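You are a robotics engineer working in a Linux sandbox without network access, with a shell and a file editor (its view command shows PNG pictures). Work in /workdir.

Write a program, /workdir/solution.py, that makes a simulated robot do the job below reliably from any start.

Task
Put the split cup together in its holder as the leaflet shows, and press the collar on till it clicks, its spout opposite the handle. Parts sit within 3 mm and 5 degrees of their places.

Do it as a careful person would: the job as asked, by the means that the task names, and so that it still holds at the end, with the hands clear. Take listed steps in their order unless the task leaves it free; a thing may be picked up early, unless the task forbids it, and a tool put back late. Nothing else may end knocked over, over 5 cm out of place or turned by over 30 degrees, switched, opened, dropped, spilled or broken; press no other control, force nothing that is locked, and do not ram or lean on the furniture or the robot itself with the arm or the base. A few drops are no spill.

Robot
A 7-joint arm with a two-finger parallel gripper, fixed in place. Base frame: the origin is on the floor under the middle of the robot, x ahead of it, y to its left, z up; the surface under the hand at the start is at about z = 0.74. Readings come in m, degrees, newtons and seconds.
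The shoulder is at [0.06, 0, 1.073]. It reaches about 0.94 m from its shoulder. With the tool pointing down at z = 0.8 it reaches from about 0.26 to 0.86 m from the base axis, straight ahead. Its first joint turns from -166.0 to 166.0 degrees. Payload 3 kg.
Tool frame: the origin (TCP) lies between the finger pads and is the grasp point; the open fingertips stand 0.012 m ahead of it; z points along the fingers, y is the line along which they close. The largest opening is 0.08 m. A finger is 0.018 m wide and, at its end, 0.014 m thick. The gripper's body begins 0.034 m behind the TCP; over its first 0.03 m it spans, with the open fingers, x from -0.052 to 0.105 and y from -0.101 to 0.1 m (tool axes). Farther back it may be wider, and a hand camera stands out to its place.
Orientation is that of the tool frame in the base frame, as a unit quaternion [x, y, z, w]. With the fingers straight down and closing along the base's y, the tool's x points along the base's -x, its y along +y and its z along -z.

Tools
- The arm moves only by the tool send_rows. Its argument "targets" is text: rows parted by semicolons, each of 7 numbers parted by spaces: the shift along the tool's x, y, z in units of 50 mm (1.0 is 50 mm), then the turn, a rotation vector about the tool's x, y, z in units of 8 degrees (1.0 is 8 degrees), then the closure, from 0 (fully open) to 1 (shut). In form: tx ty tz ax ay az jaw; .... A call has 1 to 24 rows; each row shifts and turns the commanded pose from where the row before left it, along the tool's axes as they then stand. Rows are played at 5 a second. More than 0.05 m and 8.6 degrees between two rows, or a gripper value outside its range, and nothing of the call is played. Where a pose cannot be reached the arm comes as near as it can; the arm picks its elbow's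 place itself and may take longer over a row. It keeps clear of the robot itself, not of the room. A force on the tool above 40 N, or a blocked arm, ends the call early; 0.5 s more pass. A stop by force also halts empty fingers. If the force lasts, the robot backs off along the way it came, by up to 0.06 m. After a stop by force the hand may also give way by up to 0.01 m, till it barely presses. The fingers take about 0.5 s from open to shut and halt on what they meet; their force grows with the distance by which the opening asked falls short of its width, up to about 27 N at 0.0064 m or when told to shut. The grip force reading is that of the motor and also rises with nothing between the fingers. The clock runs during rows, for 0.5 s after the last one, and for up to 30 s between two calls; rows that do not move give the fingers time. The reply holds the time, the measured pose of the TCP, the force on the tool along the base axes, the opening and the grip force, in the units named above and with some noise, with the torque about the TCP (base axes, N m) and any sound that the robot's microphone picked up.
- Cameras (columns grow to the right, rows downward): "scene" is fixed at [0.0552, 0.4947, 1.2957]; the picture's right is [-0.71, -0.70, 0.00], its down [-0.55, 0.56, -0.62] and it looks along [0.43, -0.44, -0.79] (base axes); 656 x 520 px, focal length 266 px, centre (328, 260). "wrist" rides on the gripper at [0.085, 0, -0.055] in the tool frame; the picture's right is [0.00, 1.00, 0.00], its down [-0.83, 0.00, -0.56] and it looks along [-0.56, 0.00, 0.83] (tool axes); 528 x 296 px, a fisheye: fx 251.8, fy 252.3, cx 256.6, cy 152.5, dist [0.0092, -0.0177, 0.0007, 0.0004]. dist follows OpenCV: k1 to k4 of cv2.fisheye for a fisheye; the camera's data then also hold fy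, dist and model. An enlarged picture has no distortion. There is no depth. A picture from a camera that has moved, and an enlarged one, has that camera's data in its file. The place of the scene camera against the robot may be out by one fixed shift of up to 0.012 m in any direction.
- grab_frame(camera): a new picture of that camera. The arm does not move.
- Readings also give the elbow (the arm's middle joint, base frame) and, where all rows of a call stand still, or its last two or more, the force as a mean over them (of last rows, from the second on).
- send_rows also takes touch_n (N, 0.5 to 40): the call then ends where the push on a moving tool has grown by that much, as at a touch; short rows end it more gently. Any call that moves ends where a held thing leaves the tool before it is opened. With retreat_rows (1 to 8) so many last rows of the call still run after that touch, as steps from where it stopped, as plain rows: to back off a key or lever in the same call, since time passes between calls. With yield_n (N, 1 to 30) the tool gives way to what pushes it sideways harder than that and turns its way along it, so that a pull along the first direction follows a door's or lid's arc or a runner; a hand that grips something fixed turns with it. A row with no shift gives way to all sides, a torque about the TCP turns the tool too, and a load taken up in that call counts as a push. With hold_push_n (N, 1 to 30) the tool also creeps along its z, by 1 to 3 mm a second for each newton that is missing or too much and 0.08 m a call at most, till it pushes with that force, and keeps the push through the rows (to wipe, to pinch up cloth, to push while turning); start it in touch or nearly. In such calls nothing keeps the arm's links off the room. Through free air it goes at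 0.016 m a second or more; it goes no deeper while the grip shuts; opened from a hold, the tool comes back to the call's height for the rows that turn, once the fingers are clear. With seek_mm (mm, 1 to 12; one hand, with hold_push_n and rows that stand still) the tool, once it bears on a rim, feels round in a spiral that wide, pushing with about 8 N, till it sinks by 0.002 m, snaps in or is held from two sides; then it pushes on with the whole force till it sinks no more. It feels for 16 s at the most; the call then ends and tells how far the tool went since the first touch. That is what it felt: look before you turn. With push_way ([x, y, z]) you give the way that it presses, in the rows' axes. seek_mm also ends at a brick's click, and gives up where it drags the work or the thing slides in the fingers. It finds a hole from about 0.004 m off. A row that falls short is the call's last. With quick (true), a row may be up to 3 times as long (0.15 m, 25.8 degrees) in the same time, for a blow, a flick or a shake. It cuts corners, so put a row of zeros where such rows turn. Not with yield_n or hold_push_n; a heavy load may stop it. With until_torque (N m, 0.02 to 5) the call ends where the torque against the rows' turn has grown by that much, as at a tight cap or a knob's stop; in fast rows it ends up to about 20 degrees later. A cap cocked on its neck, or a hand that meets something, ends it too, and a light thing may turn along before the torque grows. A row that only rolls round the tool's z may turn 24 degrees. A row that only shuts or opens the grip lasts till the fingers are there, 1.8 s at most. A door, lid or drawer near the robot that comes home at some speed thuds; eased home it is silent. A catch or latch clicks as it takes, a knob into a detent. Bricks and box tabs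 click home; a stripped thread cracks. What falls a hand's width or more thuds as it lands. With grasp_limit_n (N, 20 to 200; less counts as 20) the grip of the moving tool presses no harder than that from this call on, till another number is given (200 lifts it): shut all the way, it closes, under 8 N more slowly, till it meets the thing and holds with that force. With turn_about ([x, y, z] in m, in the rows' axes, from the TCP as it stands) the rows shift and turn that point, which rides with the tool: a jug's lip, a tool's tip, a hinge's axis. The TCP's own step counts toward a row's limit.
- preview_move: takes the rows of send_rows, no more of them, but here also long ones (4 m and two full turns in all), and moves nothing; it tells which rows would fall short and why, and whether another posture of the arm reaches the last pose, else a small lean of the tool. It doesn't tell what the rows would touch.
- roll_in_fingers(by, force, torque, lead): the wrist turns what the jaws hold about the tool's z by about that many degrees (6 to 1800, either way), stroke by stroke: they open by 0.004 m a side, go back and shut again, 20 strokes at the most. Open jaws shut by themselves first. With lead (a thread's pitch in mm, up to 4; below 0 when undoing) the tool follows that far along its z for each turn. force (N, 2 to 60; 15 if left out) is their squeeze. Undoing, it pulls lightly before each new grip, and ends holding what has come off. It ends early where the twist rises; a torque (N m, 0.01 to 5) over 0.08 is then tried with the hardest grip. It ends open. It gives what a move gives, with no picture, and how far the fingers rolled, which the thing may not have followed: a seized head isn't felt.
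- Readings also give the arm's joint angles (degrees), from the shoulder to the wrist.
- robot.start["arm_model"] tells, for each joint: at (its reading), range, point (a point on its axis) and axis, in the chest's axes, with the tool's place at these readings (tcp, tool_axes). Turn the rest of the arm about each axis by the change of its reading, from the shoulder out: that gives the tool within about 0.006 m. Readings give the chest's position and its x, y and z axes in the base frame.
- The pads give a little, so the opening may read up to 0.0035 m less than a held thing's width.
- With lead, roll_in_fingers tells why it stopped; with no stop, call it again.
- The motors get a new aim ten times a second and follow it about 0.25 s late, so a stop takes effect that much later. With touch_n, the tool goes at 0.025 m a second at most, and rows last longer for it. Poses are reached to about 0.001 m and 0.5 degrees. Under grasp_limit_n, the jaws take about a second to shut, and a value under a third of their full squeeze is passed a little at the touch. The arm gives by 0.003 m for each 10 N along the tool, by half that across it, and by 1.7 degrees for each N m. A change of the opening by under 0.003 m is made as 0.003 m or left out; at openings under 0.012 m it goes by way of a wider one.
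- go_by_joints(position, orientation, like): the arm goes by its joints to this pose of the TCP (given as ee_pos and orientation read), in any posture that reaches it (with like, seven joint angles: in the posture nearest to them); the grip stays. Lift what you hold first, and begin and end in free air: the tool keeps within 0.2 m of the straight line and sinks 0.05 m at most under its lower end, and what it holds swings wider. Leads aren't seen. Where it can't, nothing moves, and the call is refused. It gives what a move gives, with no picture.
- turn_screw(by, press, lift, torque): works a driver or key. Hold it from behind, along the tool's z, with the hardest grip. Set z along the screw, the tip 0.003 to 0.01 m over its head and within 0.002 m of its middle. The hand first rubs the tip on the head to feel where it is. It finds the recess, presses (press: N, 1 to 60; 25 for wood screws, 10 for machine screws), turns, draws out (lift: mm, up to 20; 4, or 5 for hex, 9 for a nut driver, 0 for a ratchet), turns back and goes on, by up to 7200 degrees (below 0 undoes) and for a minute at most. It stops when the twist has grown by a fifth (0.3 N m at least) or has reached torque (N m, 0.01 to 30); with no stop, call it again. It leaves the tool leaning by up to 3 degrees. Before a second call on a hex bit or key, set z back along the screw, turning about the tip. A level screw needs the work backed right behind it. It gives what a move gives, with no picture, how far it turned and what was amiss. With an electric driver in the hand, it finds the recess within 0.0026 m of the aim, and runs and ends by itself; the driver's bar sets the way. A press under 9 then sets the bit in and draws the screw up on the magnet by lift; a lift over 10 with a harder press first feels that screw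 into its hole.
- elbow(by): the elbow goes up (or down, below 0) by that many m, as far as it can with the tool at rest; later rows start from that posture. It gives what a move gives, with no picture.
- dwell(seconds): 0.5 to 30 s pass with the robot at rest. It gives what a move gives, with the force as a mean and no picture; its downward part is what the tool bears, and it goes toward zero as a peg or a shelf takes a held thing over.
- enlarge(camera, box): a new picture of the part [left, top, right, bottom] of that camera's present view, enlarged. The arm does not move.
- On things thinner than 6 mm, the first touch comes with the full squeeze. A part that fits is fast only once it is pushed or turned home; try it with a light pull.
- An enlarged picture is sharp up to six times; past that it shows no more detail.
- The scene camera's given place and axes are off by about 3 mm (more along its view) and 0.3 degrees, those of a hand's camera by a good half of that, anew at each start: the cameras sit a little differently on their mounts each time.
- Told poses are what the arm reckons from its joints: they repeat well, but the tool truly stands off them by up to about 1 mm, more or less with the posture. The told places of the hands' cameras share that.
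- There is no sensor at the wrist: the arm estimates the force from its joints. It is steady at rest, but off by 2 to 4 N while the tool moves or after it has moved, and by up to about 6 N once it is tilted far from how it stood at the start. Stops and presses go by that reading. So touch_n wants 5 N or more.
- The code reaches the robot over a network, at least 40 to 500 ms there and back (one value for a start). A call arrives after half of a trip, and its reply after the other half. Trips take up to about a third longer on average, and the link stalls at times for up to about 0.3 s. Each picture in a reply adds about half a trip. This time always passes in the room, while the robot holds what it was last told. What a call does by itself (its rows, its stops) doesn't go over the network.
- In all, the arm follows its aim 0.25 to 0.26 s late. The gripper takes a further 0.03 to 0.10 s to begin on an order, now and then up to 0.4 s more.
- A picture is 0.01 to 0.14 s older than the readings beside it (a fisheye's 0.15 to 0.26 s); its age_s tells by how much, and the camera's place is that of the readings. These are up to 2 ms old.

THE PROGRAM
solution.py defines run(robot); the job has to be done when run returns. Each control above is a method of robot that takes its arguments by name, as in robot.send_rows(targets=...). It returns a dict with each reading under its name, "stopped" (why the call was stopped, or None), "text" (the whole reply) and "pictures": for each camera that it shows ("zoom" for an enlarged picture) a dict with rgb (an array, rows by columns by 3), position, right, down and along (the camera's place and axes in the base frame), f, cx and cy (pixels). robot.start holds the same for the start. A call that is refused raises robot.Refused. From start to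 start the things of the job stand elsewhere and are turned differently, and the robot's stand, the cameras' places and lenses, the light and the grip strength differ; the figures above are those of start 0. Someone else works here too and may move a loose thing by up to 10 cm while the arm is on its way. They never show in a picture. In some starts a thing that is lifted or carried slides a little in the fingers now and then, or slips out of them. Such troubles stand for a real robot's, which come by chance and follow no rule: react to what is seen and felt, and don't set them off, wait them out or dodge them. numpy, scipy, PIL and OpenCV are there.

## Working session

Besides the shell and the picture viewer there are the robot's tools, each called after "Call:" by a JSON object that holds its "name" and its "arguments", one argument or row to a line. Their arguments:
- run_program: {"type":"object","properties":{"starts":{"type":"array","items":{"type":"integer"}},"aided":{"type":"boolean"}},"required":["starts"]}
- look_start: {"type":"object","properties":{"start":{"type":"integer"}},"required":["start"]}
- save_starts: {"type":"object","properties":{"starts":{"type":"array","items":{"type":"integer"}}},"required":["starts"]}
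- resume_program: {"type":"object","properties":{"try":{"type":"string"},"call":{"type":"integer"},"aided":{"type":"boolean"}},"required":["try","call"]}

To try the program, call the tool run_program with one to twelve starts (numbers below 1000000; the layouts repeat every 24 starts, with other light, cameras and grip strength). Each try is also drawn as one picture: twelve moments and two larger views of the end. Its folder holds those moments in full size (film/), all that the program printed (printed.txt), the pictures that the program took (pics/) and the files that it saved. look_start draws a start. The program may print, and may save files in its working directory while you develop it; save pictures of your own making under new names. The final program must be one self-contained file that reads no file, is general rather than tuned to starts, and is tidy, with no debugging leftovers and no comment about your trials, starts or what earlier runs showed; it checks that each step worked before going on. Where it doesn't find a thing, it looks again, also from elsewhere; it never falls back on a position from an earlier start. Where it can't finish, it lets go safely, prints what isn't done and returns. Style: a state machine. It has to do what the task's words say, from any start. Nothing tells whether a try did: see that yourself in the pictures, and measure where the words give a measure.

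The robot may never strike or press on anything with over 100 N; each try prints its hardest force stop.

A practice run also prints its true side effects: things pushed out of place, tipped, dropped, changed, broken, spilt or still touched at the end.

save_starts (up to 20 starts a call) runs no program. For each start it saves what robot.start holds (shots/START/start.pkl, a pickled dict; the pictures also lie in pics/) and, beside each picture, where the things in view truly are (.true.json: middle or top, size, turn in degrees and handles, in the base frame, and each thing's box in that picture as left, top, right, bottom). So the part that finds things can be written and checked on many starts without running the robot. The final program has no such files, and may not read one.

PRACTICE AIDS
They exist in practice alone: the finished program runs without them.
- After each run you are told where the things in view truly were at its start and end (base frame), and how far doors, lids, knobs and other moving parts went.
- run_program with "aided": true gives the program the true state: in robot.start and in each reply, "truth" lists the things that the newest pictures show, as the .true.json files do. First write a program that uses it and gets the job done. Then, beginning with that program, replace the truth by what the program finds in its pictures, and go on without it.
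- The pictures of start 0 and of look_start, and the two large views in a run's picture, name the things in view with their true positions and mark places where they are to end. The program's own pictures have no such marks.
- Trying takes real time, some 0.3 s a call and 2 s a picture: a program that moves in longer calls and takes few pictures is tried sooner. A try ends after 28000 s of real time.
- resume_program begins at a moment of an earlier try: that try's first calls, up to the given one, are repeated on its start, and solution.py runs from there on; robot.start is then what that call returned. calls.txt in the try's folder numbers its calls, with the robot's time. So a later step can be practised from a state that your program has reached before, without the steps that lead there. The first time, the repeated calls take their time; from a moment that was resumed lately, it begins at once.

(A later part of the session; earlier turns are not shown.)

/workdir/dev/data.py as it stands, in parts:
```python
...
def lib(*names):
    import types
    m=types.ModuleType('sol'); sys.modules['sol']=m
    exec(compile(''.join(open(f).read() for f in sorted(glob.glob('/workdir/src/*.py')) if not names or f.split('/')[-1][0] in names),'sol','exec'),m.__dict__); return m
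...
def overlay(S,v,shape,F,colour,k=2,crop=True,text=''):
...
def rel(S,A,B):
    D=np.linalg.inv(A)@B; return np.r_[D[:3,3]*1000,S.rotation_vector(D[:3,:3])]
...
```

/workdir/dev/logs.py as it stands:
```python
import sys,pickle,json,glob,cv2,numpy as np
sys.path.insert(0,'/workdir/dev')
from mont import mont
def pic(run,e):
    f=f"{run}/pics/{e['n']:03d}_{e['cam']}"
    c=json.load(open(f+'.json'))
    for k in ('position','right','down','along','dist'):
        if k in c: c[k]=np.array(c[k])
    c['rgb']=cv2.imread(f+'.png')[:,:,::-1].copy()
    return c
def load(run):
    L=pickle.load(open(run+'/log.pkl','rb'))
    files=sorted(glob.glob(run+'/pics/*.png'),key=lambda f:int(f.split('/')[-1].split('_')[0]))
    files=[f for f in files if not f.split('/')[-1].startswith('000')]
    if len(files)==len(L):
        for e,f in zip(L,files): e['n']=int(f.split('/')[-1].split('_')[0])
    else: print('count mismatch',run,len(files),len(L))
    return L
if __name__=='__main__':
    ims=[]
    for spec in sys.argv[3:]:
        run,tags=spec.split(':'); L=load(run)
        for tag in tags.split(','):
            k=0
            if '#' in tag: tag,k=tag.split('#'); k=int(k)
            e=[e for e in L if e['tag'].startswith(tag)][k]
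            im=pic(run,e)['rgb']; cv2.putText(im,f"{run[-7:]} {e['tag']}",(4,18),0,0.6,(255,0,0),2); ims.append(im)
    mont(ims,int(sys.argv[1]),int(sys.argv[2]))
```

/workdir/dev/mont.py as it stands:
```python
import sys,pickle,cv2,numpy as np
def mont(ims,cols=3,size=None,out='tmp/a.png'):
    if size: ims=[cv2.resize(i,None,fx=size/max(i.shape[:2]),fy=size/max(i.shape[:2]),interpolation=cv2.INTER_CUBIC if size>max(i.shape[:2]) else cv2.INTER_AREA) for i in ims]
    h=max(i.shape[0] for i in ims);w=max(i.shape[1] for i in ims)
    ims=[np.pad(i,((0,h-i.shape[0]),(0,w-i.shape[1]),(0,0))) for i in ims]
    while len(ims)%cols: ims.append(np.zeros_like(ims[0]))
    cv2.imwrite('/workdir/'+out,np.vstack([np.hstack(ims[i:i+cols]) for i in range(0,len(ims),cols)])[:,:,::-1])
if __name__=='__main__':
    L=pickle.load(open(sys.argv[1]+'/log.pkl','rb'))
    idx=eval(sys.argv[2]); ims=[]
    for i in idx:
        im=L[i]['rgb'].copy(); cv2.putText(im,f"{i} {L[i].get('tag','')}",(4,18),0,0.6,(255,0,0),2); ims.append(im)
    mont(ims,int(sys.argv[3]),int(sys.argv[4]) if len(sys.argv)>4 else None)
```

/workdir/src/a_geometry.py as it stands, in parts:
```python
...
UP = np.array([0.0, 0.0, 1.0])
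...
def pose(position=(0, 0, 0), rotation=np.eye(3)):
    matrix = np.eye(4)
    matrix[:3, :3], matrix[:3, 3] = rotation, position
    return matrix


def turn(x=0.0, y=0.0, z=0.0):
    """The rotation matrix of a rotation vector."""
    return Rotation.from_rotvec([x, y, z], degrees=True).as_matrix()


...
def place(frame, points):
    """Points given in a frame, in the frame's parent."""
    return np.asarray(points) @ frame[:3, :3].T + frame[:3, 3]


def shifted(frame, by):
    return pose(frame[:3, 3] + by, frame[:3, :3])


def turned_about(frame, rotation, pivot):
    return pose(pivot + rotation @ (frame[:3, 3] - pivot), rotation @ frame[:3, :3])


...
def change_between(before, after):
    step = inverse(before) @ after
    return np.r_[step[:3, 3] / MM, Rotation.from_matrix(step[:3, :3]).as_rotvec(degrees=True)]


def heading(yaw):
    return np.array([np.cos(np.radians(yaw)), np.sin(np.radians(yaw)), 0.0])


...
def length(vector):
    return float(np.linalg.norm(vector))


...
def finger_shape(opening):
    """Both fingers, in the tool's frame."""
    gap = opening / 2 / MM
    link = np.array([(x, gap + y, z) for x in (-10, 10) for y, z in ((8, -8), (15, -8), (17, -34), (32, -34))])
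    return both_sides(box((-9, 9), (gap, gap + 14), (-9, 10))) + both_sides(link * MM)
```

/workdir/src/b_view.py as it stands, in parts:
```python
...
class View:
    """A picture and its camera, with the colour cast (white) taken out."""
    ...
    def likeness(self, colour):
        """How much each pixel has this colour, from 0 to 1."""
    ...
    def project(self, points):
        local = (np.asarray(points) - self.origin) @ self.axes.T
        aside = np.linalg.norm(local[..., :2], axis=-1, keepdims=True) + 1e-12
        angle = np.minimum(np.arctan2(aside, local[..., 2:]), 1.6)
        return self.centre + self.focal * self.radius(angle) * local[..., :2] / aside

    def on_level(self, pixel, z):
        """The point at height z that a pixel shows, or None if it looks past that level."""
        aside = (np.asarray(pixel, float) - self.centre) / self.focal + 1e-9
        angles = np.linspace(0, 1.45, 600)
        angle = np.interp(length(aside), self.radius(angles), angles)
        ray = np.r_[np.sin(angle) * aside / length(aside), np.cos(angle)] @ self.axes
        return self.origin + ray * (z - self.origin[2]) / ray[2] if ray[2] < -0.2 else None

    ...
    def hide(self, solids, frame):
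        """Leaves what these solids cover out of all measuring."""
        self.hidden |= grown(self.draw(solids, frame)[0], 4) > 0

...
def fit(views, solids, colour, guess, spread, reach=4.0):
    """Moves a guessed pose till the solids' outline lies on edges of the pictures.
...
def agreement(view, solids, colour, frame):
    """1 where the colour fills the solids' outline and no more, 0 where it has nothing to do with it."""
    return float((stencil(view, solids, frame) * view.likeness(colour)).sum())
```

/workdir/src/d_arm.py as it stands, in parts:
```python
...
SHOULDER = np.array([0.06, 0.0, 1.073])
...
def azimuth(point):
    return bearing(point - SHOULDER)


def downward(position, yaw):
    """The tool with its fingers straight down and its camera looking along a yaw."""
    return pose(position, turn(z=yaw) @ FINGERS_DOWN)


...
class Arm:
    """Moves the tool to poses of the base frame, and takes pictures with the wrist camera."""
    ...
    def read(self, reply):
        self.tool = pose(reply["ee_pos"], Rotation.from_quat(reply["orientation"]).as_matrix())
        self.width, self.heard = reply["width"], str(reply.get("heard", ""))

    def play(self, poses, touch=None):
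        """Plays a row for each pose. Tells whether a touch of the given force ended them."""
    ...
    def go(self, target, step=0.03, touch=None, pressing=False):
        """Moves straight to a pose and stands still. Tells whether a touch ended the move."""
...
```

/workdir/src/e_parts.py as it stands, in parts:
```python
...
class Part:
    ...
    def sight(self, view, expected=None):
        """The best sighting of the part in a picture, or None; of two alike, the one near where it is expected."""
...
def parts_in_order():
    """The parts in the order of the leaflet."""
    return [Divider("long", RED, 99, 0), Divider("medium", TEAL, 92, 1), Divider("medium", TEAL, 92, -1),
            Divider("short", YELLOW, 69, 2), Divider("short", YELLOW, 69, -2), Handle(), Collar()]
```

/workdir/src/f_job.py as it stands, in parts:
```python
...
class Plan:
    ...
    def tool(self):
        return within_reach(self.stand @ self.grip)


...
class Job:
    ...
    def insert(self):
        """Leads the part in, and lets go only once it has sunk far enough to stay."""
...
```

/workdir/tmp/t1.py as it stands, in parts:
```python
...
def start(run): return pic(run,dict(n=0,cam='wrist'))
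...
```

View /workdir/tmp/a.png

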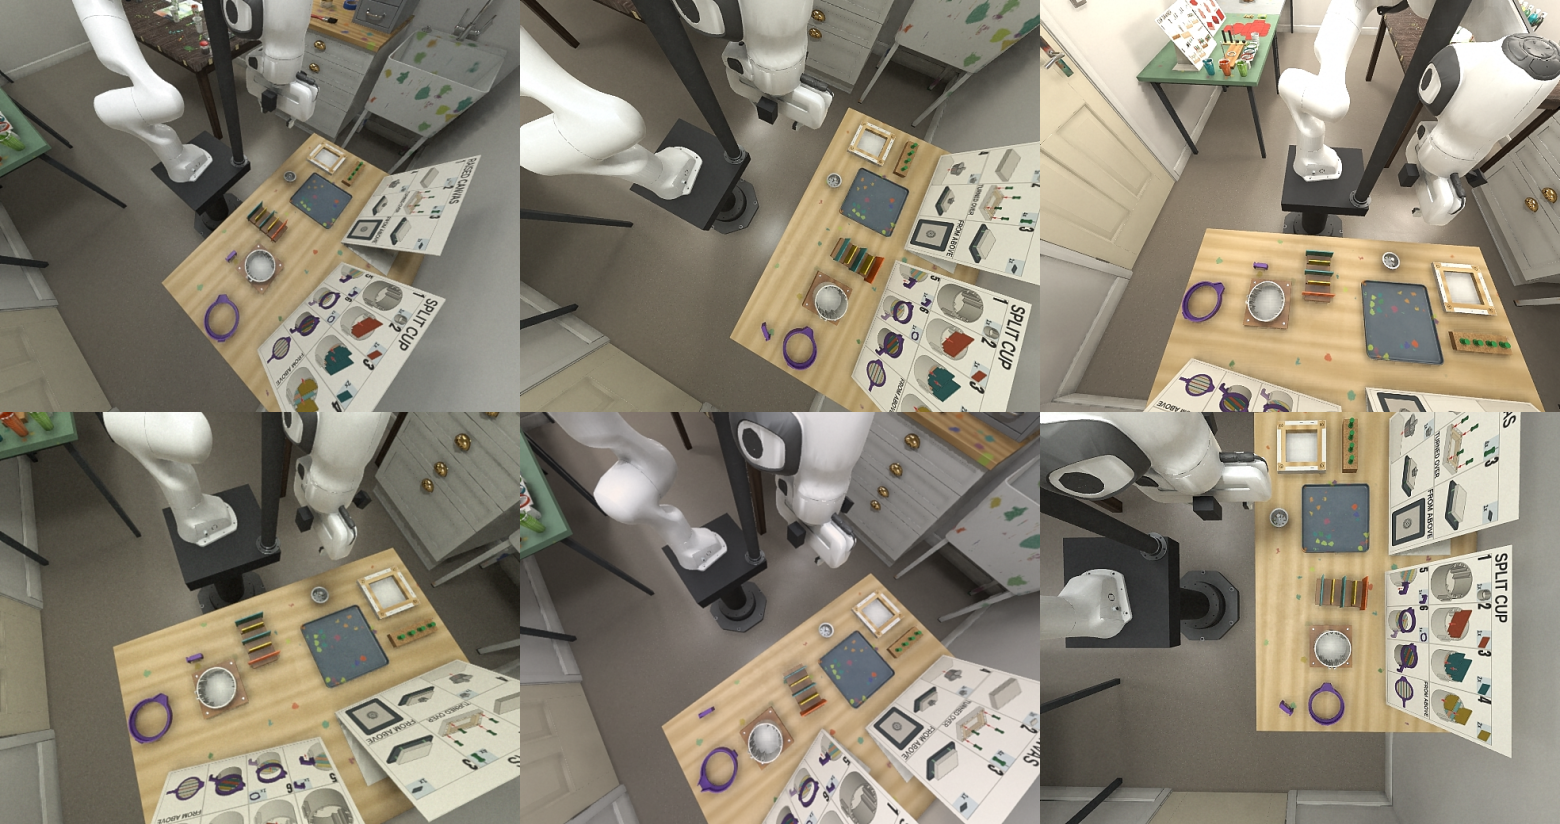

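```bash
cd /workdir && python3 - <<'E'
import sys; sys.path.insert(0,'dev')
from data import *
S=lib(); k=656/520
def ray(st,px):
    v=S.View(pickle.load(open(f'shots/{st}/start.pkl','rb'))['pictures']['scene'],np.ones(3)); d=np.r_[(np.array(px)*k-v.centre)/v.focal,1]@v.axes; return v,d
for st,foot,top in((56,(120,133),(0,70)),(29,(240,163),(220,0)),(32,(216,160),(130,0)),(53,(321,197),(410,0)),(77,(267,135),(272,0)),(1,(237,148),(220,0))):
    v,d=ray(st,foot); f=v.on_level(np.array(foot)*k,.75); v,d=ray(st,top)
    t=((f-v.origin)[:2]@d[:2])/(d[:2]@d[:2]); print(st,f,v.origin+t*d)
E
cat > solution.py <<'E'
import numpy as np
from scipy.spatial.transform import Rotation as R
def run(robot):
    s=robot.start; print(s['joint angles'])
    az=75; a=np.radians(az)
    p=[0.06+0.45*np.cos(a),0.45*np.sin(a),1.05]; q=R.from_matrix(R.from_euler('z',az,degrees=True).as_matrix()@np.diag([-1,1,-1.])).as_quat()
    try:
        r=robot.go_by_joints(position=p,orientation=q.tolist(),like=[az,-10,0,130,0,60,0]); print(r['time'],r['stopped'],r['ee_pos'],r['joint angles'])
    except robot.Refused as e:
        print('REFUSED',e)
        r=robot.elbow(by=0.3); print(r['text'][:200],r['joint angles'],r['elbow'])
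E
```

```text
56 [-0.17  0.18  0.75] [-0.18  0.19  1.08]
29 [-0.16  0.19  0.75] [-0.17  0.2   1.3 ]
32 [-0.15  0.19  0.75] [-0.16  0.2   1.26]
53 [-0.17  0.16  0.75] [-0.17  0.16  1.34]
77 [-0.16  0.19  0.75] [-0.15  0.19  1.17]
1 [-0.16  0.19  0.75] [-0.18  0.2   1.23]
```

Call:
{"name": "run_program", "arguments": {
  "starts": [29,77],
  "aided": true
}}

```text
start 29: the program ran to its end; ended at 1 s after 2 calls; force stops 0; side effects: none; picture: runs/019_start29/film.png
truly, at the start (base frame, m): short divider middle [0.003, 0.524, 0.775], turned 0.0 degrees; medium divider middle [0.003, 0.428, 0.775], turned 0.0 degrees; long divider middle [0.004, 0.556, 0.775], turned 0.0 degrees; medium divider middle [0.003, 0.492, 0.775], turned 0.0 degrees; short divider middle [0.003, 0.46, 0.775], turned 0.0 degrees; slide-in handle middle [0.198, 0.479, 0.756], turned 177.0 degrees; spout collar middle [0.36, 0.595, 0.752], turned 44.0 degrees; pouring strainer middle [-0.245, 0.427, 0.757], turned 0.0 degrees; slotted block middle [0.003, 0.492, 0.751], turned 0.0 degrees; drip tray middle [-0.245, 0.602, 0.747], turned 0.0 degrees
truly, at the end (base frame, m): short divider middle [0.003, 0.524, 0.775], turned 0.0 degrees; medium divider middle [0.003, 0.428, 0.775], turned 0.0 degrees; long divider middle [0.004, 0.556, 0.775], turned 0.0 degrees; medium divider middle [0.003, 0.492, 0.775], turned 0.0 degrees; short divider middle [0.003, 0.46, 0.775], turned 0.0 degrees; slide-in handle middle [0.198, 0.479, 0.756], turned 177.0 degrees; spout collar middle [0.36, 0.595, 0.752], turned 44.0 degrees; pouring strainer middle [-0.245, 0.427, 0.757], turned 0.0 degrees; slotted block middle [0.003, 0.492, 0.751], turned 0.0 degrees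; drip tray middle [-0.245, 0.602, 0.747], turned 0.0 degrees
[57.6, -37.4, 54.3, 134.1, 31.2, 72.6, 95.3]
REFUSED it found no way there; nothing moved
time: 1.0
ee_pos: [-0.1655, 0.3758, 1.0989]
orientation: [0.0, 1.0, 0.0, 0.0]
contact_force: [-0.1, 0.0, -0.1]
torque: [-0.01, -0.01, -0.01]
width: 0.0801
grip_force: 0.0
joint angles: [57.6, -37.4, 5 [57.6, -37.4, 54.3, 134.1, 31.2, 72.6, 95.3] [-0.0791, -0.094, 1.353]

start 77: the program ran to its end; ended at 1 s after 2 calls; force stops 0; side effects: none; picture: runs/019_start77/film.png
truly, at the start (base frame, m): short divider middle [0.003, 0.524, 0.775], turned 0.0 degrees; medium divider middle [0.003, 0.428, 0.775], turned 0.0 degrees; long divider middle [0.004, 0.556, 0.775], turned 0.0 degrees; medium divider middle [0.003, 0.492, 0.775], turned 0.0 degrees; short divider middle [0.003, 0.46, 0.775], turned 0.0 degrees; slide-in handle middle [0.198, 0.479, 0.756], turned 177.0 degrees; spout collar middle [0.36, 0.595, 0.752], turned 44.0 degrees; pouring strainer middle [-0.245, 0.427, 0.757], turned 0.0 degrees; slotted block middle [0.003, 0.492, 0.751], turned 0.0 degrees; drip tray middle [-0.245, 0.602, 0.747], turned 0.0 degrees; small white canvas middle [-0.465, 0.497, 0.748], turned 0.0 degrees
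truly, at the end (base frame, m): short divider middle [0.003, 0.524, 0.775], turned 0.0 degrees; medium divider middle [0.003, 0.428, 0.775], turned 0.0 degrees; long divider middle [0.004, 0.556, 0.775], turned 0.0 degrees; medium divider middle [0.003, 0.492, 0.775], turned 0.0 degrees; short divider middle [0.003, 0.46, 0.775], turned 0.0 degrees; slide-in handle middle [0.198, 0.479, 0.756], turned 177.0 degrees; spout collar middle [0.36, 0.595, 0.752], turned 44.0 degrees; pouring strainer middle [-0.245, 0.427, 0.757], turned 0.0 degrees; slotted block middle [0.003, 0.492, 0.751], turned 0.0 degrees; drip tray middle [-0.245, 0.602, 0.747], turned 0.0 degrees; small white canvas middle [-0.465, 0.497, 0.748], turned 0.0 degrees
[52.5, -38.1, 69.6, 141.0, 41.2, 61.7, 94.7]
REFUSED it found no way there; nothing moved
time: 1.3
ee_pos: [-0.198, 0.359, 1.004]
orientation: [0.0, 1.0, -0.002, 0.0]
contact_force: [0.1, 0.6, -0.5]
torque: [-0.02, -0.12, 0.01]
width: 0.08
grip_force: 0.1
joint angles: [54.2, -35.6, 68.5, [54.2, -35.6, 68.5, 141.2, 38.8, 60.2, 96.5] [-0.095, -0.0841, 1.3481]
```

```bash
cd /workdir && python3 - <<'E'
import pickle,numpy as np
np.set_printoptions(precision=3,suppress=True,linewidth=200)
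for st in (29,32,53,71,77,1,34,49,68):
    s=pickle.load(open(f'shots/{st}/start.pkl','rb')); P=np.array(s['arm_model']['point'])+[0,0,1.073]; print(st,P[3],P[4],P[6],np.array(s['arm_model']['axis'][4]))
import cv2
im=[cv2.imread(f'runs/017_start29/film/'+f) for f in sorted(__import__('os').listdir('runs/017_start29/film'))[:2]]
im2=[cv2.imread(f'runs/017_start32/film/'+f) for f in sorted(__import__('os').listdir('runs/017_start32/film'))[1:2]]
im3=[cv2.imread('shots/71/pics/000_scene.png')]
import sys; sys.path.insert(0,'dev')
from mont import mont
mont([x[:,:,::-1] for x in im[1:]+im2+im3],3,520)
E
```

```text
29 [-0.079 -0.094  1.353] [-0.157  0.288  1.306] [-0.165  0.376  1.199] [-0.088  0.95  -0.298]
32 [-0.106 -0.104  1.334] [-0.181  0.278  1.283] [-0.187  0.365  1.176] [-0.061  0.954 -0.293]
53 [-0.101 -0.102  1.338] [-0.182  0.276  1.271] [-0.19   0.364  1.163] [-0.077  0.939 -0.337]
71 [-0.097 -0.094  1.344] [-0.172  0.282  1.257] [-0.179  0.369  1.151] [-0.065  0.921 -0.384]
77 [-0.106 -0.09   1.339] [-0.191  0.272  1.211] [-0.198  0.359  1.104] [-0.072  0.877 -0.476]
1 [0.04  0.04  1.397] [-0.138  0.373  1.289] [-0.179  0.451  1.182] [-0.416  0.779 -0.47 ]
34 [0.033 0.035 1.397] [-0.131  0.379  1.3  ] [-0.168  0.458  1.193] [-0.382  0.811 -0.444]
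49 [0.025 0.027 1.397] [-0.102  0.362  1.234] [-0.131  0.445  1.127] [-0.27   0.757 -0.595]
68 [ 0.047 -0.029  1.398] [-0.076  0.319  1.262] [-0.104  0.402  1.155] [-0.268  0.802 -0.534]
```

View /workdir/tmp/a.png

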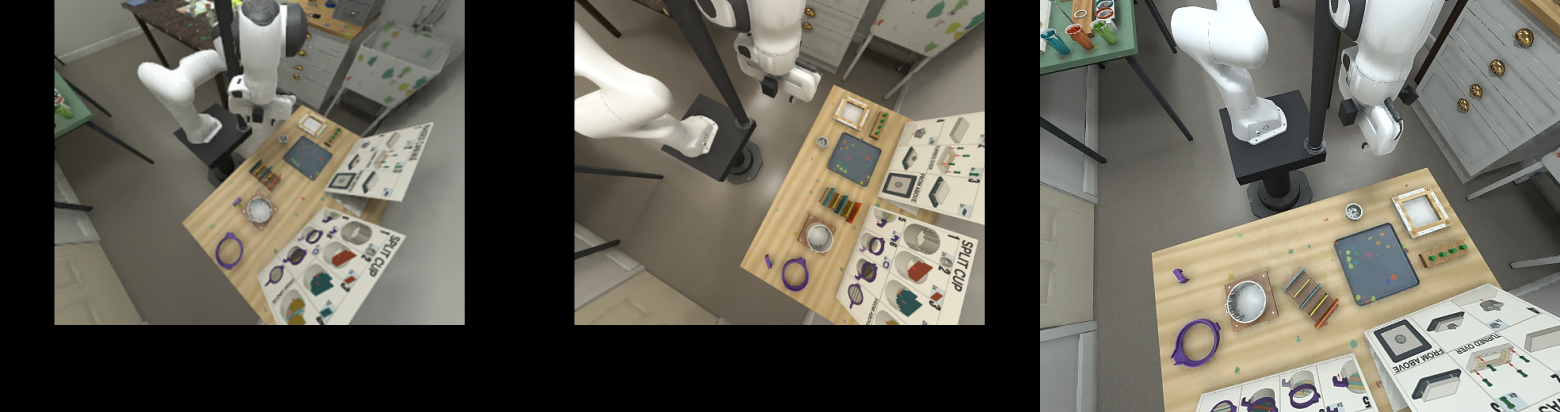

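```bash
cd /workdir
cat src/[abcd]*.py > solution.py; cat >> solution.py <<'E'
def run(robot):
    a=Arm(robot); s=robot.start
    if s['elbow'][0]<-0.07:
        T=downward((.17,.45,1.05),0); d=change_between(a.tool,T)
        print(robot.preview_move(targets=' '.join('%.4f'%x for x in [*d[:3]/50,*d[3:]/8,0]))['text'][:700]); return
    z=np.array([-.165-.3,.19-.35,0.15]); z/=length(z); x=np.cross(np.cross(z,UP),z); x/=length(x)
    R=np.c_[x,np.cross(z,x),z]; R=R@turn(y=34)
    r=robot.go_by_joints(position=[.33,.42,1.3],orientation=Rotation.from_matrix(R).as_quat().tolist()); a.read(r); print(r['joint angles'])
    robot.dwell(seconds=1); robot.grab_frame(camera='wrist')
E
```

```text
(no output)
```

Call:
{"name": "run_program", "arguments": {
  "starts": [29,5],
  "aided": true
}}

```text
start 29: the program ran to its end; ended at 0 s after 1 calls; force stops 0; side effects: none; picture: runs/020_start29/film.png
truly, at the start (base frame, m): short divider middle [0.003, 0.524, 0.775], turned 0.0 degrees; medium divider middle [0.003, 0.428, 0.775], turned 0.0 degrees; long divider middle [0.004, 0.556, 0.775], turned 0.0 degrees; medium divider middle [0.003, 0.492, 0.775], turned 0.0 degrees; short divider middle [0.003, 0.46, 0.775], turned 0.0 degrees; slide-in handle middle [0.198, 0.479, 0.756], turned 177.0 degrees; spout collar middle [0.36, 0.595, 0.752], turned 44.0 degrees; pouring strainer middle [-0.245, 0.427, 0.757], turned 0.0 degrees; slotted block middle [0.003, 0.492, 0.751], turned 0.0 degrees; drip tray middle [-0.245, 0.602, 0.747], turned 0.0 degrees
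truly, at the end (base frame, m): short divider middle [0.003, 0.524, 0.775], turned 0.0 degrees; medium divider middle [0.003, 0.428, 0.775], turned 0.0 degrees; long divider middle [0.004, 0.556, 0.775], turned 0.0 degrees; medium divider middle [0.003, 0.492, 0.775], turned 0.0 degrees; short divider middle [0.003, 0.46, 0.775], turned 0.0 degrees; slide-in handle middle [0.198, 0.479, 0.756], turned 177.0 degrees; spout collar middle [0.36, 0.595, 0.752], turned 44.0 degrees; pouring strainer middle [-0.245, 0.427, 0.757], turned 0.0 degrees; slotted block middle [0.003, 0.492, 0.751], turned 0.0 degrees; drip tray middle [-0.245, 0.602, 0.747], turned 0.0 degrees
would fall short: row 1 (row 1: the arm would meet the robot's body; short by 0.248 m and 0.0 degrees; another posture of the arm reaches the last pose)

start 5: the program crashed; ended at 0 s after 1 calls; force stops 0; side effects: none; picture: runs/020_start5/film.png
truly, at the start (base frame, m): short divider middle [0.003, 0.524, 0.775], turned 0.0 degrees; medium divider middle [0.003, 0.428, 0.775], turned 0.0 degrees; long divider middle [0.004, 0.556, 0.775], turned 0.0 degrees; medium divider middle [0.003, 0.492, 0.775], turned 0.0 degrees; short divider middle [0.003, 0.46, 0.775], turned 0.0 degrees; slide-in handle middle [0.198, 0.479, 0.756], turned 177.0 degrees; spout collar middle [0.36, 0.595, 0.752], turned 44.0 degrees; split cup body middle [0.159, 0.587, 0.777], turned 0.0 degrees
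truly, at the end (base frame, m): short divider middle [0.003, 0.524, 0.775], turned 0.0 degrees; medium divider middle [0.003, 0.428, 0.775], turned 0.0 degrees; long divider middle [0.004, 0.556, 0.775], turned 0.0 degrees; medium divider middle [0.003, 0.492, 0.775], turned 0.0 degrees; short divider middle [0.003, 0.46, 0.775], turned 0.0 degrees; slide-in handle middle [0.198, 0.479, 0.756], turned 177.0 degrees; spout collar middle [0.36, 0.595, 0.752], turned 44.0 degrees; split cup body middle [0.159, 0.587, 0.777], turned 0.0 degrees
Traceback (most recent call last):
  File "solution.py", line 601, in run
    r=robot.go_by_joints(position=[.33,.42,1.3],orientation=Rotation.from_matrix(R).as_quat().tolist()); a.read(r); print(r['joint angles'])
Refused: it found no way there; nothing moved
```

```bash
cd /workdir && cat src/[abcd]*.py > solution.py; cat >> solution.py <<'E'
import re
def pv(robot,a,W):
    rows=[];A=a.tool
    for B in W:
        d=change_between(A,B); rows.append(' '.join('%.4f'%x for x in [*d[:3]/50,*d[3:]/8,0])); A=B
    try: t=robot.preview_move(targets='; '.join(rows))['text']
    except robot.Refused as e: return 'REF '+str(e)[:60]
    t=t.replace('the arm would meet the robot\'s body','BODY').replace('another posture of the arm reaches the last pose','alt').replace('would fall short: ','').replace('degrees','').replace('short by','')
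    return t[:130]
def P(az,r,z,yaw,lean=0):
    p=SHOULDER*(1,1,0)+r*heading(az)+z*UP; T=downward(p,yaw); return turned_about(T,turn(*heading(az-90)*lean),p)
def run(robot):
    a=Arm(robot); az=azimuth(a.tool[:3,3])
    for r1 in(.5,.58):
      for z in(1.2,1.3,1.4):
        for rin in (0.1,):
          W=[P(az,r1,1.15,30),P(145,r1,1.15,80),P(170,r1-.05,z,120),P(180,.3,z,140),P(180,rin,z,140),P(60,.15,z,80),P(75,.45,1.1,75)]
          print(r1,z,rin,pv(robot,a,W))
    for z in(1.4,1.5,1.6,1.7):
        for lean in(90,135):
          W=[P(az,.6,1.2,60,30),P(az+10,.6,z-.1,az,lean-30),P(az,.5,z,az,lean),P(90,.5,z,90,lean),P(75,.5,1.1,75)]
          print(z,lean,pv(robot,a,W))
E
```

```text
(no output)
```

Call:
{"name": "run_program", "arguments": {
  "starts": [29],
  "aided": true
}}

```text
start 29: the program ran to its end; ended at 1 s after 14 calls; force stops 0; side effects: none; picture: runs/021_start29/film.png
truly, at the start (base frame, m): short divider middle [0.003, 0.524, 0.775], turned 0.0 degrees; medium divider middle [0.003, 0.428, 0.775], turned 0.0 degrees; long divider middle [0.004, 0.556, 0.775], turned 0.0 degrees; medium divider middle [0.003, 0.492, 0.775], turned 0.0 degrees; short divider middle [0.003, 0.46, 0.775], turned 0.0 degrees; slide-in handle middle [0.198, 0.479, 0.756], turned 177.0 degrees; spout collar middle [0.36, 0.595, 0.752], turned 44.0 degrees; pouring strainer middle [-0.245, 0.427, 0.757], turned 0.0 degrees; slotted block middle [0.003, 0.492, 0.751], turned 0.0 degrees; drip tray middle [-0.245, 0.602, 0.747], turned 0.0 degrees
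truly, at the end (base frame, m): short divider middle [0.003, 0.524, 0.775], turned 0.0 degrees; medium divider middle [0.003, 0.428, 0.775], turned 0.0 degrees; long divider middle [0.004, 0.556, 0.775], turned 0.0 degrees; medium divider middle [0.003, 0.492, 0.775], turned 0.0 degrees; short divider middle [0.003, 0.46, 0.775], turned 0.0 degrees; slide-in handle middle [0.198, 0.479, 0.756], turned 177.0 degrees; spout collar middle [0.36, 0.595, 0.752], turned 44.0 degrees; pouring strainer middle [-0.245, 0.427, 0.757], turned 0.0 degrees; slotted block middle [0.003, 0.492, 0.751], turned 0.0 degrees; drip tray middle [-0.245, 0.602, 0.747], turned 0.0 degrees
0.5 1.2 0.1 every row is in reach
0.5 1.3 0.1 every row is in reach
0.5 1.4 0.1 every row is in reach
0.58 1.2 0.1 every row is in reach
0.58 1.3 0.1 every row is in reach
0.58 1.4 0.1 every row is in reach
1.4 90 row 3, 4, 5 (row 3: BODY;  0.109 m and 21.0 ; alt)
1.4 135 row 2, 3, 4, 5 (row 2: joint 2, 5 at its end (1 is at the shoulder);  0.007 m and 5.0 ; alt)
1.5 90 row 2, 3, 4, 5 (row 2: BODY;  0.089 m and 25.0 ; alt)
1.5 135 row 3, 4, 5 (row 3: joint 5 at its end (1 is at the shoulder);  0.128 m and 26.0 ; alt)
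1.6 90 row 2, 3, 4, 5 (row 2: BODY;  0.189 m and 39.0 ; alt)
1.6 135 row 3, 4, 5 (row 3: BODY;  0.134 m and 27.0 ; alt)
1.7 90 row 2, 3, 4, 5 (row 2: BODY;  0.27 m and 42.0 ; alt)
1.7 135 row 2, 3, 4, 5 (row 2: BODY;  0.269 m and 59.0 ; alt)
```

```bash
cd /workdir && cat src/[abcd]*.py > solution.py; cat >> solution.py <<'E'
def P(az,r,z,yaw):
    return downward(SHOULDER*(1,1,0)+r*heading(az)+z*UP,yaw)
def run(robot):
    a=Arm(robot); az=azimuth(a.tool[:3,3]); last={}
    rd=a.read
    def read(r): last.update(r); rd(r)
    a.read=read
    W=[P(az,.5,1.15,40),P(145,.5,1.2,90),P(170,.42,1.28,130),P(175,.25,1.32,140),P(175,.08,1.32,130),P(60,.15,1.32,80),P(75,.45,1.1,75)]
    for w in W:
        a.go(w); print(np.round(change_between(w,a.tool)[:3]).tolist(),np.round(last['joint angles']).astype(int).tolist(),np.round(last['elbow'],2).tolist(),round(length(last['contact_force'])))
    try:
        r=robot.go_by_joints(position=a.tool[:3,3].tolist(),orientation=Rotation.from_matrix(a.tool[:3,:3]).as_quat().tolist(),like=[75,-10,0,130,0,60,0]); print(r['time'],r['joint angles']); a.read(r)
    except robot.Refused as e: print('REF',e)
    a.aim=a.tool; a.play([shifted(a.aim,heading(75)*.04*k) for k in range(1,16)]); print(last['stopped'],last['text'][:150].replace('\n',' ')); p=a.tool[:3,3]
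    a.play([shifted(a.aim,-heading(75)*.04)]*2); print(np.round(a.tool[:3,3]-p,3),last['text'][:100].replace('\n',' '))
E
sed -i 's/heading(75)\*.04\*k/(heading(75)*.04+UP*.01)*k/' solution.py
```

```text
(no output)
```

Call:
{"name": "run_program", "arguments": {
  "starts": [32,77],
  "aided": true
}}

```text
start 32: the program ran to its end; ended at 23 s after 10 calls; force stops 0; side effects: none; picture: runs/022_start32/film.png
truly, at the start (base frame, m): short divider middle [-0.009, 0.803, 0.775], turned -4.0 degrees; medium divider middle [-0.017, 0.707, 0.775], turned -4.0 degrees; long divider middle [-0.007, 0.835, 0.775], turned -4.0 degrees; medium divider middle [-0.012, 0.771, 0.775], turned -4.0 degrees; short divider middle [-0.014, 0.739, 0.775], turned -4.0 degrees; slide-in handle middle [0.35, 0.597, 0.756], turned -129.0 degrees; spout collar middle [0.34, 0.723, 0.752], turned -3.0 degrees; pouring strainer middle [-0.245, 0.577, 0.757], turned 0.0 degrees
truly, at the end (base frame, m): short divider middle [-0.009, 0.803, 0.775], turned -4.0 degrees; medium divider middle [-0.017, 0.707, 0.775], turned -4.0 degrees; long divider middle [-0.007, 0.835, 0.775], turned -4.0 degrees; medium divider middle [-0.012, 0.771, 0.775], turned -4.0 degrees; short divider middle [-0.014, 0.739, 0.775], turned -4.0 degrees; slide-in handle middle [0.35, 0.597, 0.756], turned -129.0 degrees; spout collar middle [0.34, 0.723, 0.752], turned -3.0 degrees; split cup body middle [0.159, 0.737, 0.777], turned 0.0 degrees
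[0.0, -0.0, 0.0] [37, -45, 67, 116, 40, 86, 52] [-0.14, -0.06, 1.32] 2
[-0.0, 0.0, 0.0] [58, -42, 64, 110, 37, 91, 25] [-0.1, -0.12, 1.33] 2
[-0.0, 0.0, 0.0] [88, -50, 48, 109, 36, 106, 5] [-0.01, -0.2, 1.32] 3
[0.0, -0.0, -0.0] [104, -64, 26, 120, 26, 119, -10] [0.09, -0.25, 1.28] 2
[0.0, -0.0, -0.0] [108, -78, 8, 128, 10, 130, -14] [0.14, -0.28, 1.22] 2
[-0.0, -0.0, 1.0] [89, -66, -8, 128, -8, 118, 2] [0.07, -0.25, 1.28] 2
[-0.0, 1.0, 1.0] [94, -19, -18, 134, -6, 65, 5] [0.09, -0.03, 1.4] 1
18.5 [73.1, -17.9, 1.9, 133.7, 0.5, 64.4, -0.6]
None time: 21.4 ee_pos: [0.2497, 0.7136, 1.1707] orientation: [-0.61, 0.792, -0.002, -0.002] contact_force: [0.4, -0.4, -1.3] torque: [-0.06, 0.06, 0.0] wi
[-0.01  -0.039  0.   ] time: 22.9 ee_pos: [0.2397, 0.6747, 1.1712] orientation: [-0.61, 0.792, -0.001, 0.0] contact_force:

start 77: the program ran to its end; ended at 24 s after 10 calls; force stops 0; side effects: none; picture: runs/022_start77/film.png
truly, at the start (base frame, m): short divider middle [0.003, 0.524, 0.775], turned 0.0 degrees; medium divider middle [0.003, 0.428, 0.775], turned 0.0 degrees; long divider middle [0.004, 0.556, 0.775], turned 0.0 degrees; medium divider middle [0.003, 0.492, 0.775], turned 0.0 degrees; short divider middle [0.003, 0.46, 0.775], turned 0.0 degrees; slide-in handle middle [0.198, 0.479, 0.756], turned 177.0 degrees; spout collar middle [0.36, 0.595, 0.752], turned 44.0 degrees; pouring strainer middle [-0.245, 0.427, 0.757], turned 0.0 degrees; slotted block middle [0.003, 0.492, 0.751], turned 0.0 degrees; drip tray middle [-0.245, 0.602, 0.747], turned 0.0 degrees; small white canvas middle [-0.465, 0.497, 0.748], turned 0.0 degrees
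truly, at the end (base frame, m): short divider middle [0.003, 0.524, 0.775], turned 0.0 degrees; medium divider middle [0.003, 0.428, 0.775], turned 0.0 degrees; long divider middle [0.004, 0.556, 0.775], turned 0.0 degrees; medium divider middle [0.003, 0.492, 0.775], turned 0.0 degrees; short divider middle [0.003, 0.46, 0.775], turned 0.0 degrees; slide-in handle middle [0.198, 0.479, 0.756], turned 177.0 degrees; spout collar middle [0.36, 0.595, 0.752], turned 44.0 degrees; split cup leaflet middle [0.158, 0.872, 0.873], turned -9.0 degrees; split cup body middle [0.159, 0.587, 0.777], turned 0.0 degrees
[-0.0, -0.0, 0.0] [40, -42, 67, 117, 38, 84, 56] [-0.13, -0.06, 1.33] 2
[0.0, 0.0, -1.0] [60, -38, 64, 110, 34, 89, 28] [-0.09, -0.11, 1.34] 2
[0.0, -0.0, -1.0] [91, -48, 48, 110, 34, 104, 7] [0.0, -0.2, 1.33] 2
[0.0, -0.0, -0.0] [107, -63, 25, 120, 26, 118, -8] [0.1, -0.25, 1.28] 2
[-0.0, -0.0, 0.0] [110, -78, 8, 128, 10, 130, -12] [0.15, -0.28, 1.22] 2
[-0.0, 0.0, 0.0] [92, -66, -9, 128, -9, 118, 4] [0.08, -0.26, 1.28] 1
[-0.0, -0.0, -0.0] [98, -20, -21, 134, -8, 65, 6] [0.1, -0.03, 1.4] 1
19.6 [73.8, -18.2, 1.2, 133.8, 0.3, 64.3, -0.5]
None time: 22.5 ee_pos: [0.2518, 0.7139, 1.172] orientation: [-0.61, 0.792, 0.0, 0.001] contact_force: [-0.2, 0.8, 1.7] torque: [0.05, -0.2, -0.01] width: 
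[-0.01  -0.038  0.   ] time: 24.1 ee_pos: [0.2416, 0.6757, 1.172] orientation: [-0.61, 0.792, 0.0, 0.001] contact_force: [-
```

```bash
cd /workdir
cat >> dev/data.py <<'E'
def view2(S,run,e):
    v=S.View(pic(run,e),e['white'],e['p']+e['R']@e['mount']); v.hide(S.finger_shape(e['width']),S.pose(e['p'],e['R'])); return v
def entries(run,tag): return [e for e in load(run) if e['tag'].startswith(tag)]
E
cat > tmp/t14.py <<'E'
import sys; sys.path.insert(0,'dev')
from data import *
S=lib(); P=S.parts_in_order(); p=P[3]; ims=[]
for st,k in((39,1),(39,2),(27,1),(26,0)):
    run='runs/017_start%d'%st; e=entries(run,'approach short')[k]; v=view2(S,run,e); sg=p.sight(v)
    F,s=S.fit([v],p.shape,p.colour,sg.pose,(3,3,.05,1,.1,3),4); print(sg.score,S.agreement(v,sg.rest.shape,p.colour,sg.pose),s,S.agreement(v,p.shape,p.colour,F),rel(S,sg.pose,F))
    ims+=[overlay(S,v,p.shape,F,p.colour,crop=False)[:,378:678],cv2.cvtColor(cv2.resize((v.likeness(p.colour)*255).astype(np.uint8),None,fx=2,fy=2),cv2.COLOR_GRAY2RGB)[:,378:678]]
    px=v.project(S.place(F,[[x,0,.058] for x in(-.03,0,.03)])).astype(int); print([v.hsv[y,x] for x,y in px],e['white'])
cv2.imwrite('tmp/a.png',cv2.resize(np.hstack(ims)[:,:,::-1],None,fx=.66,fy=.66,interpolation=cv2.INTER_AREA))
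E
python3 tmp/t14.py
```

```text
0.8318033857004983 0.8488746285438538 0.825 0.8380111455917358 [-4.08 -0.13 -0.   -0.13  0.   -0.03]
[array([48.81,  0.77,  0.86], dtype=float32), array([49.02,  0.75,  0.84], dtype=float32), array([49.56,  0.81,  0.87], dtype=float32)] [1.04 1.01 0.95]
0.5211377143859863 0.6047754287719727 0.7952158551931083 0.8174077272415161 [ 4.16  1.52 -0.    2.31  0.    2.04]
[array([48.96,  0.76,  0.86], dtype=float32), array([47.6 ,  0.69,  0.79], dtype=float32), array([47.98,  0.66,  0.87], dtype=float32)] [1.04 1.01 0.95]
0.8417708958898273 0.8353275060653687 0.8416666666666668 0.8298826813697815 [-3.95 -0.21 -0.   -0.21  0.   -0.03]
[array([49.94,  0.8 ,  0.61], dtype=float32), array([49.97,  0.8 ,  0.62], dtype=float32), array([50.44,  0.81,  0.68], dtype=float32)] [1.04 1.02 0.94]
0.8845641888162277 0.9438533186912537 0.4753352490421455 0.7477865219116211 [-0.02 -0.08 -0.   -0.12 -0.    0.04]Traceback (most recent call last):
  File "/workdir/tmp/t14.py", line 8, in <module>
    px=v.project(S.place(F,[[x,0,.058] for x in(-.03,0,.03)])).astype(int); print([v.hsv[y,x] for x,y in px],e['white'])
                                                                                   ~~~~~^^^^^
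IndexError: index 537 is out of bounds for axis 1 with size 528
```

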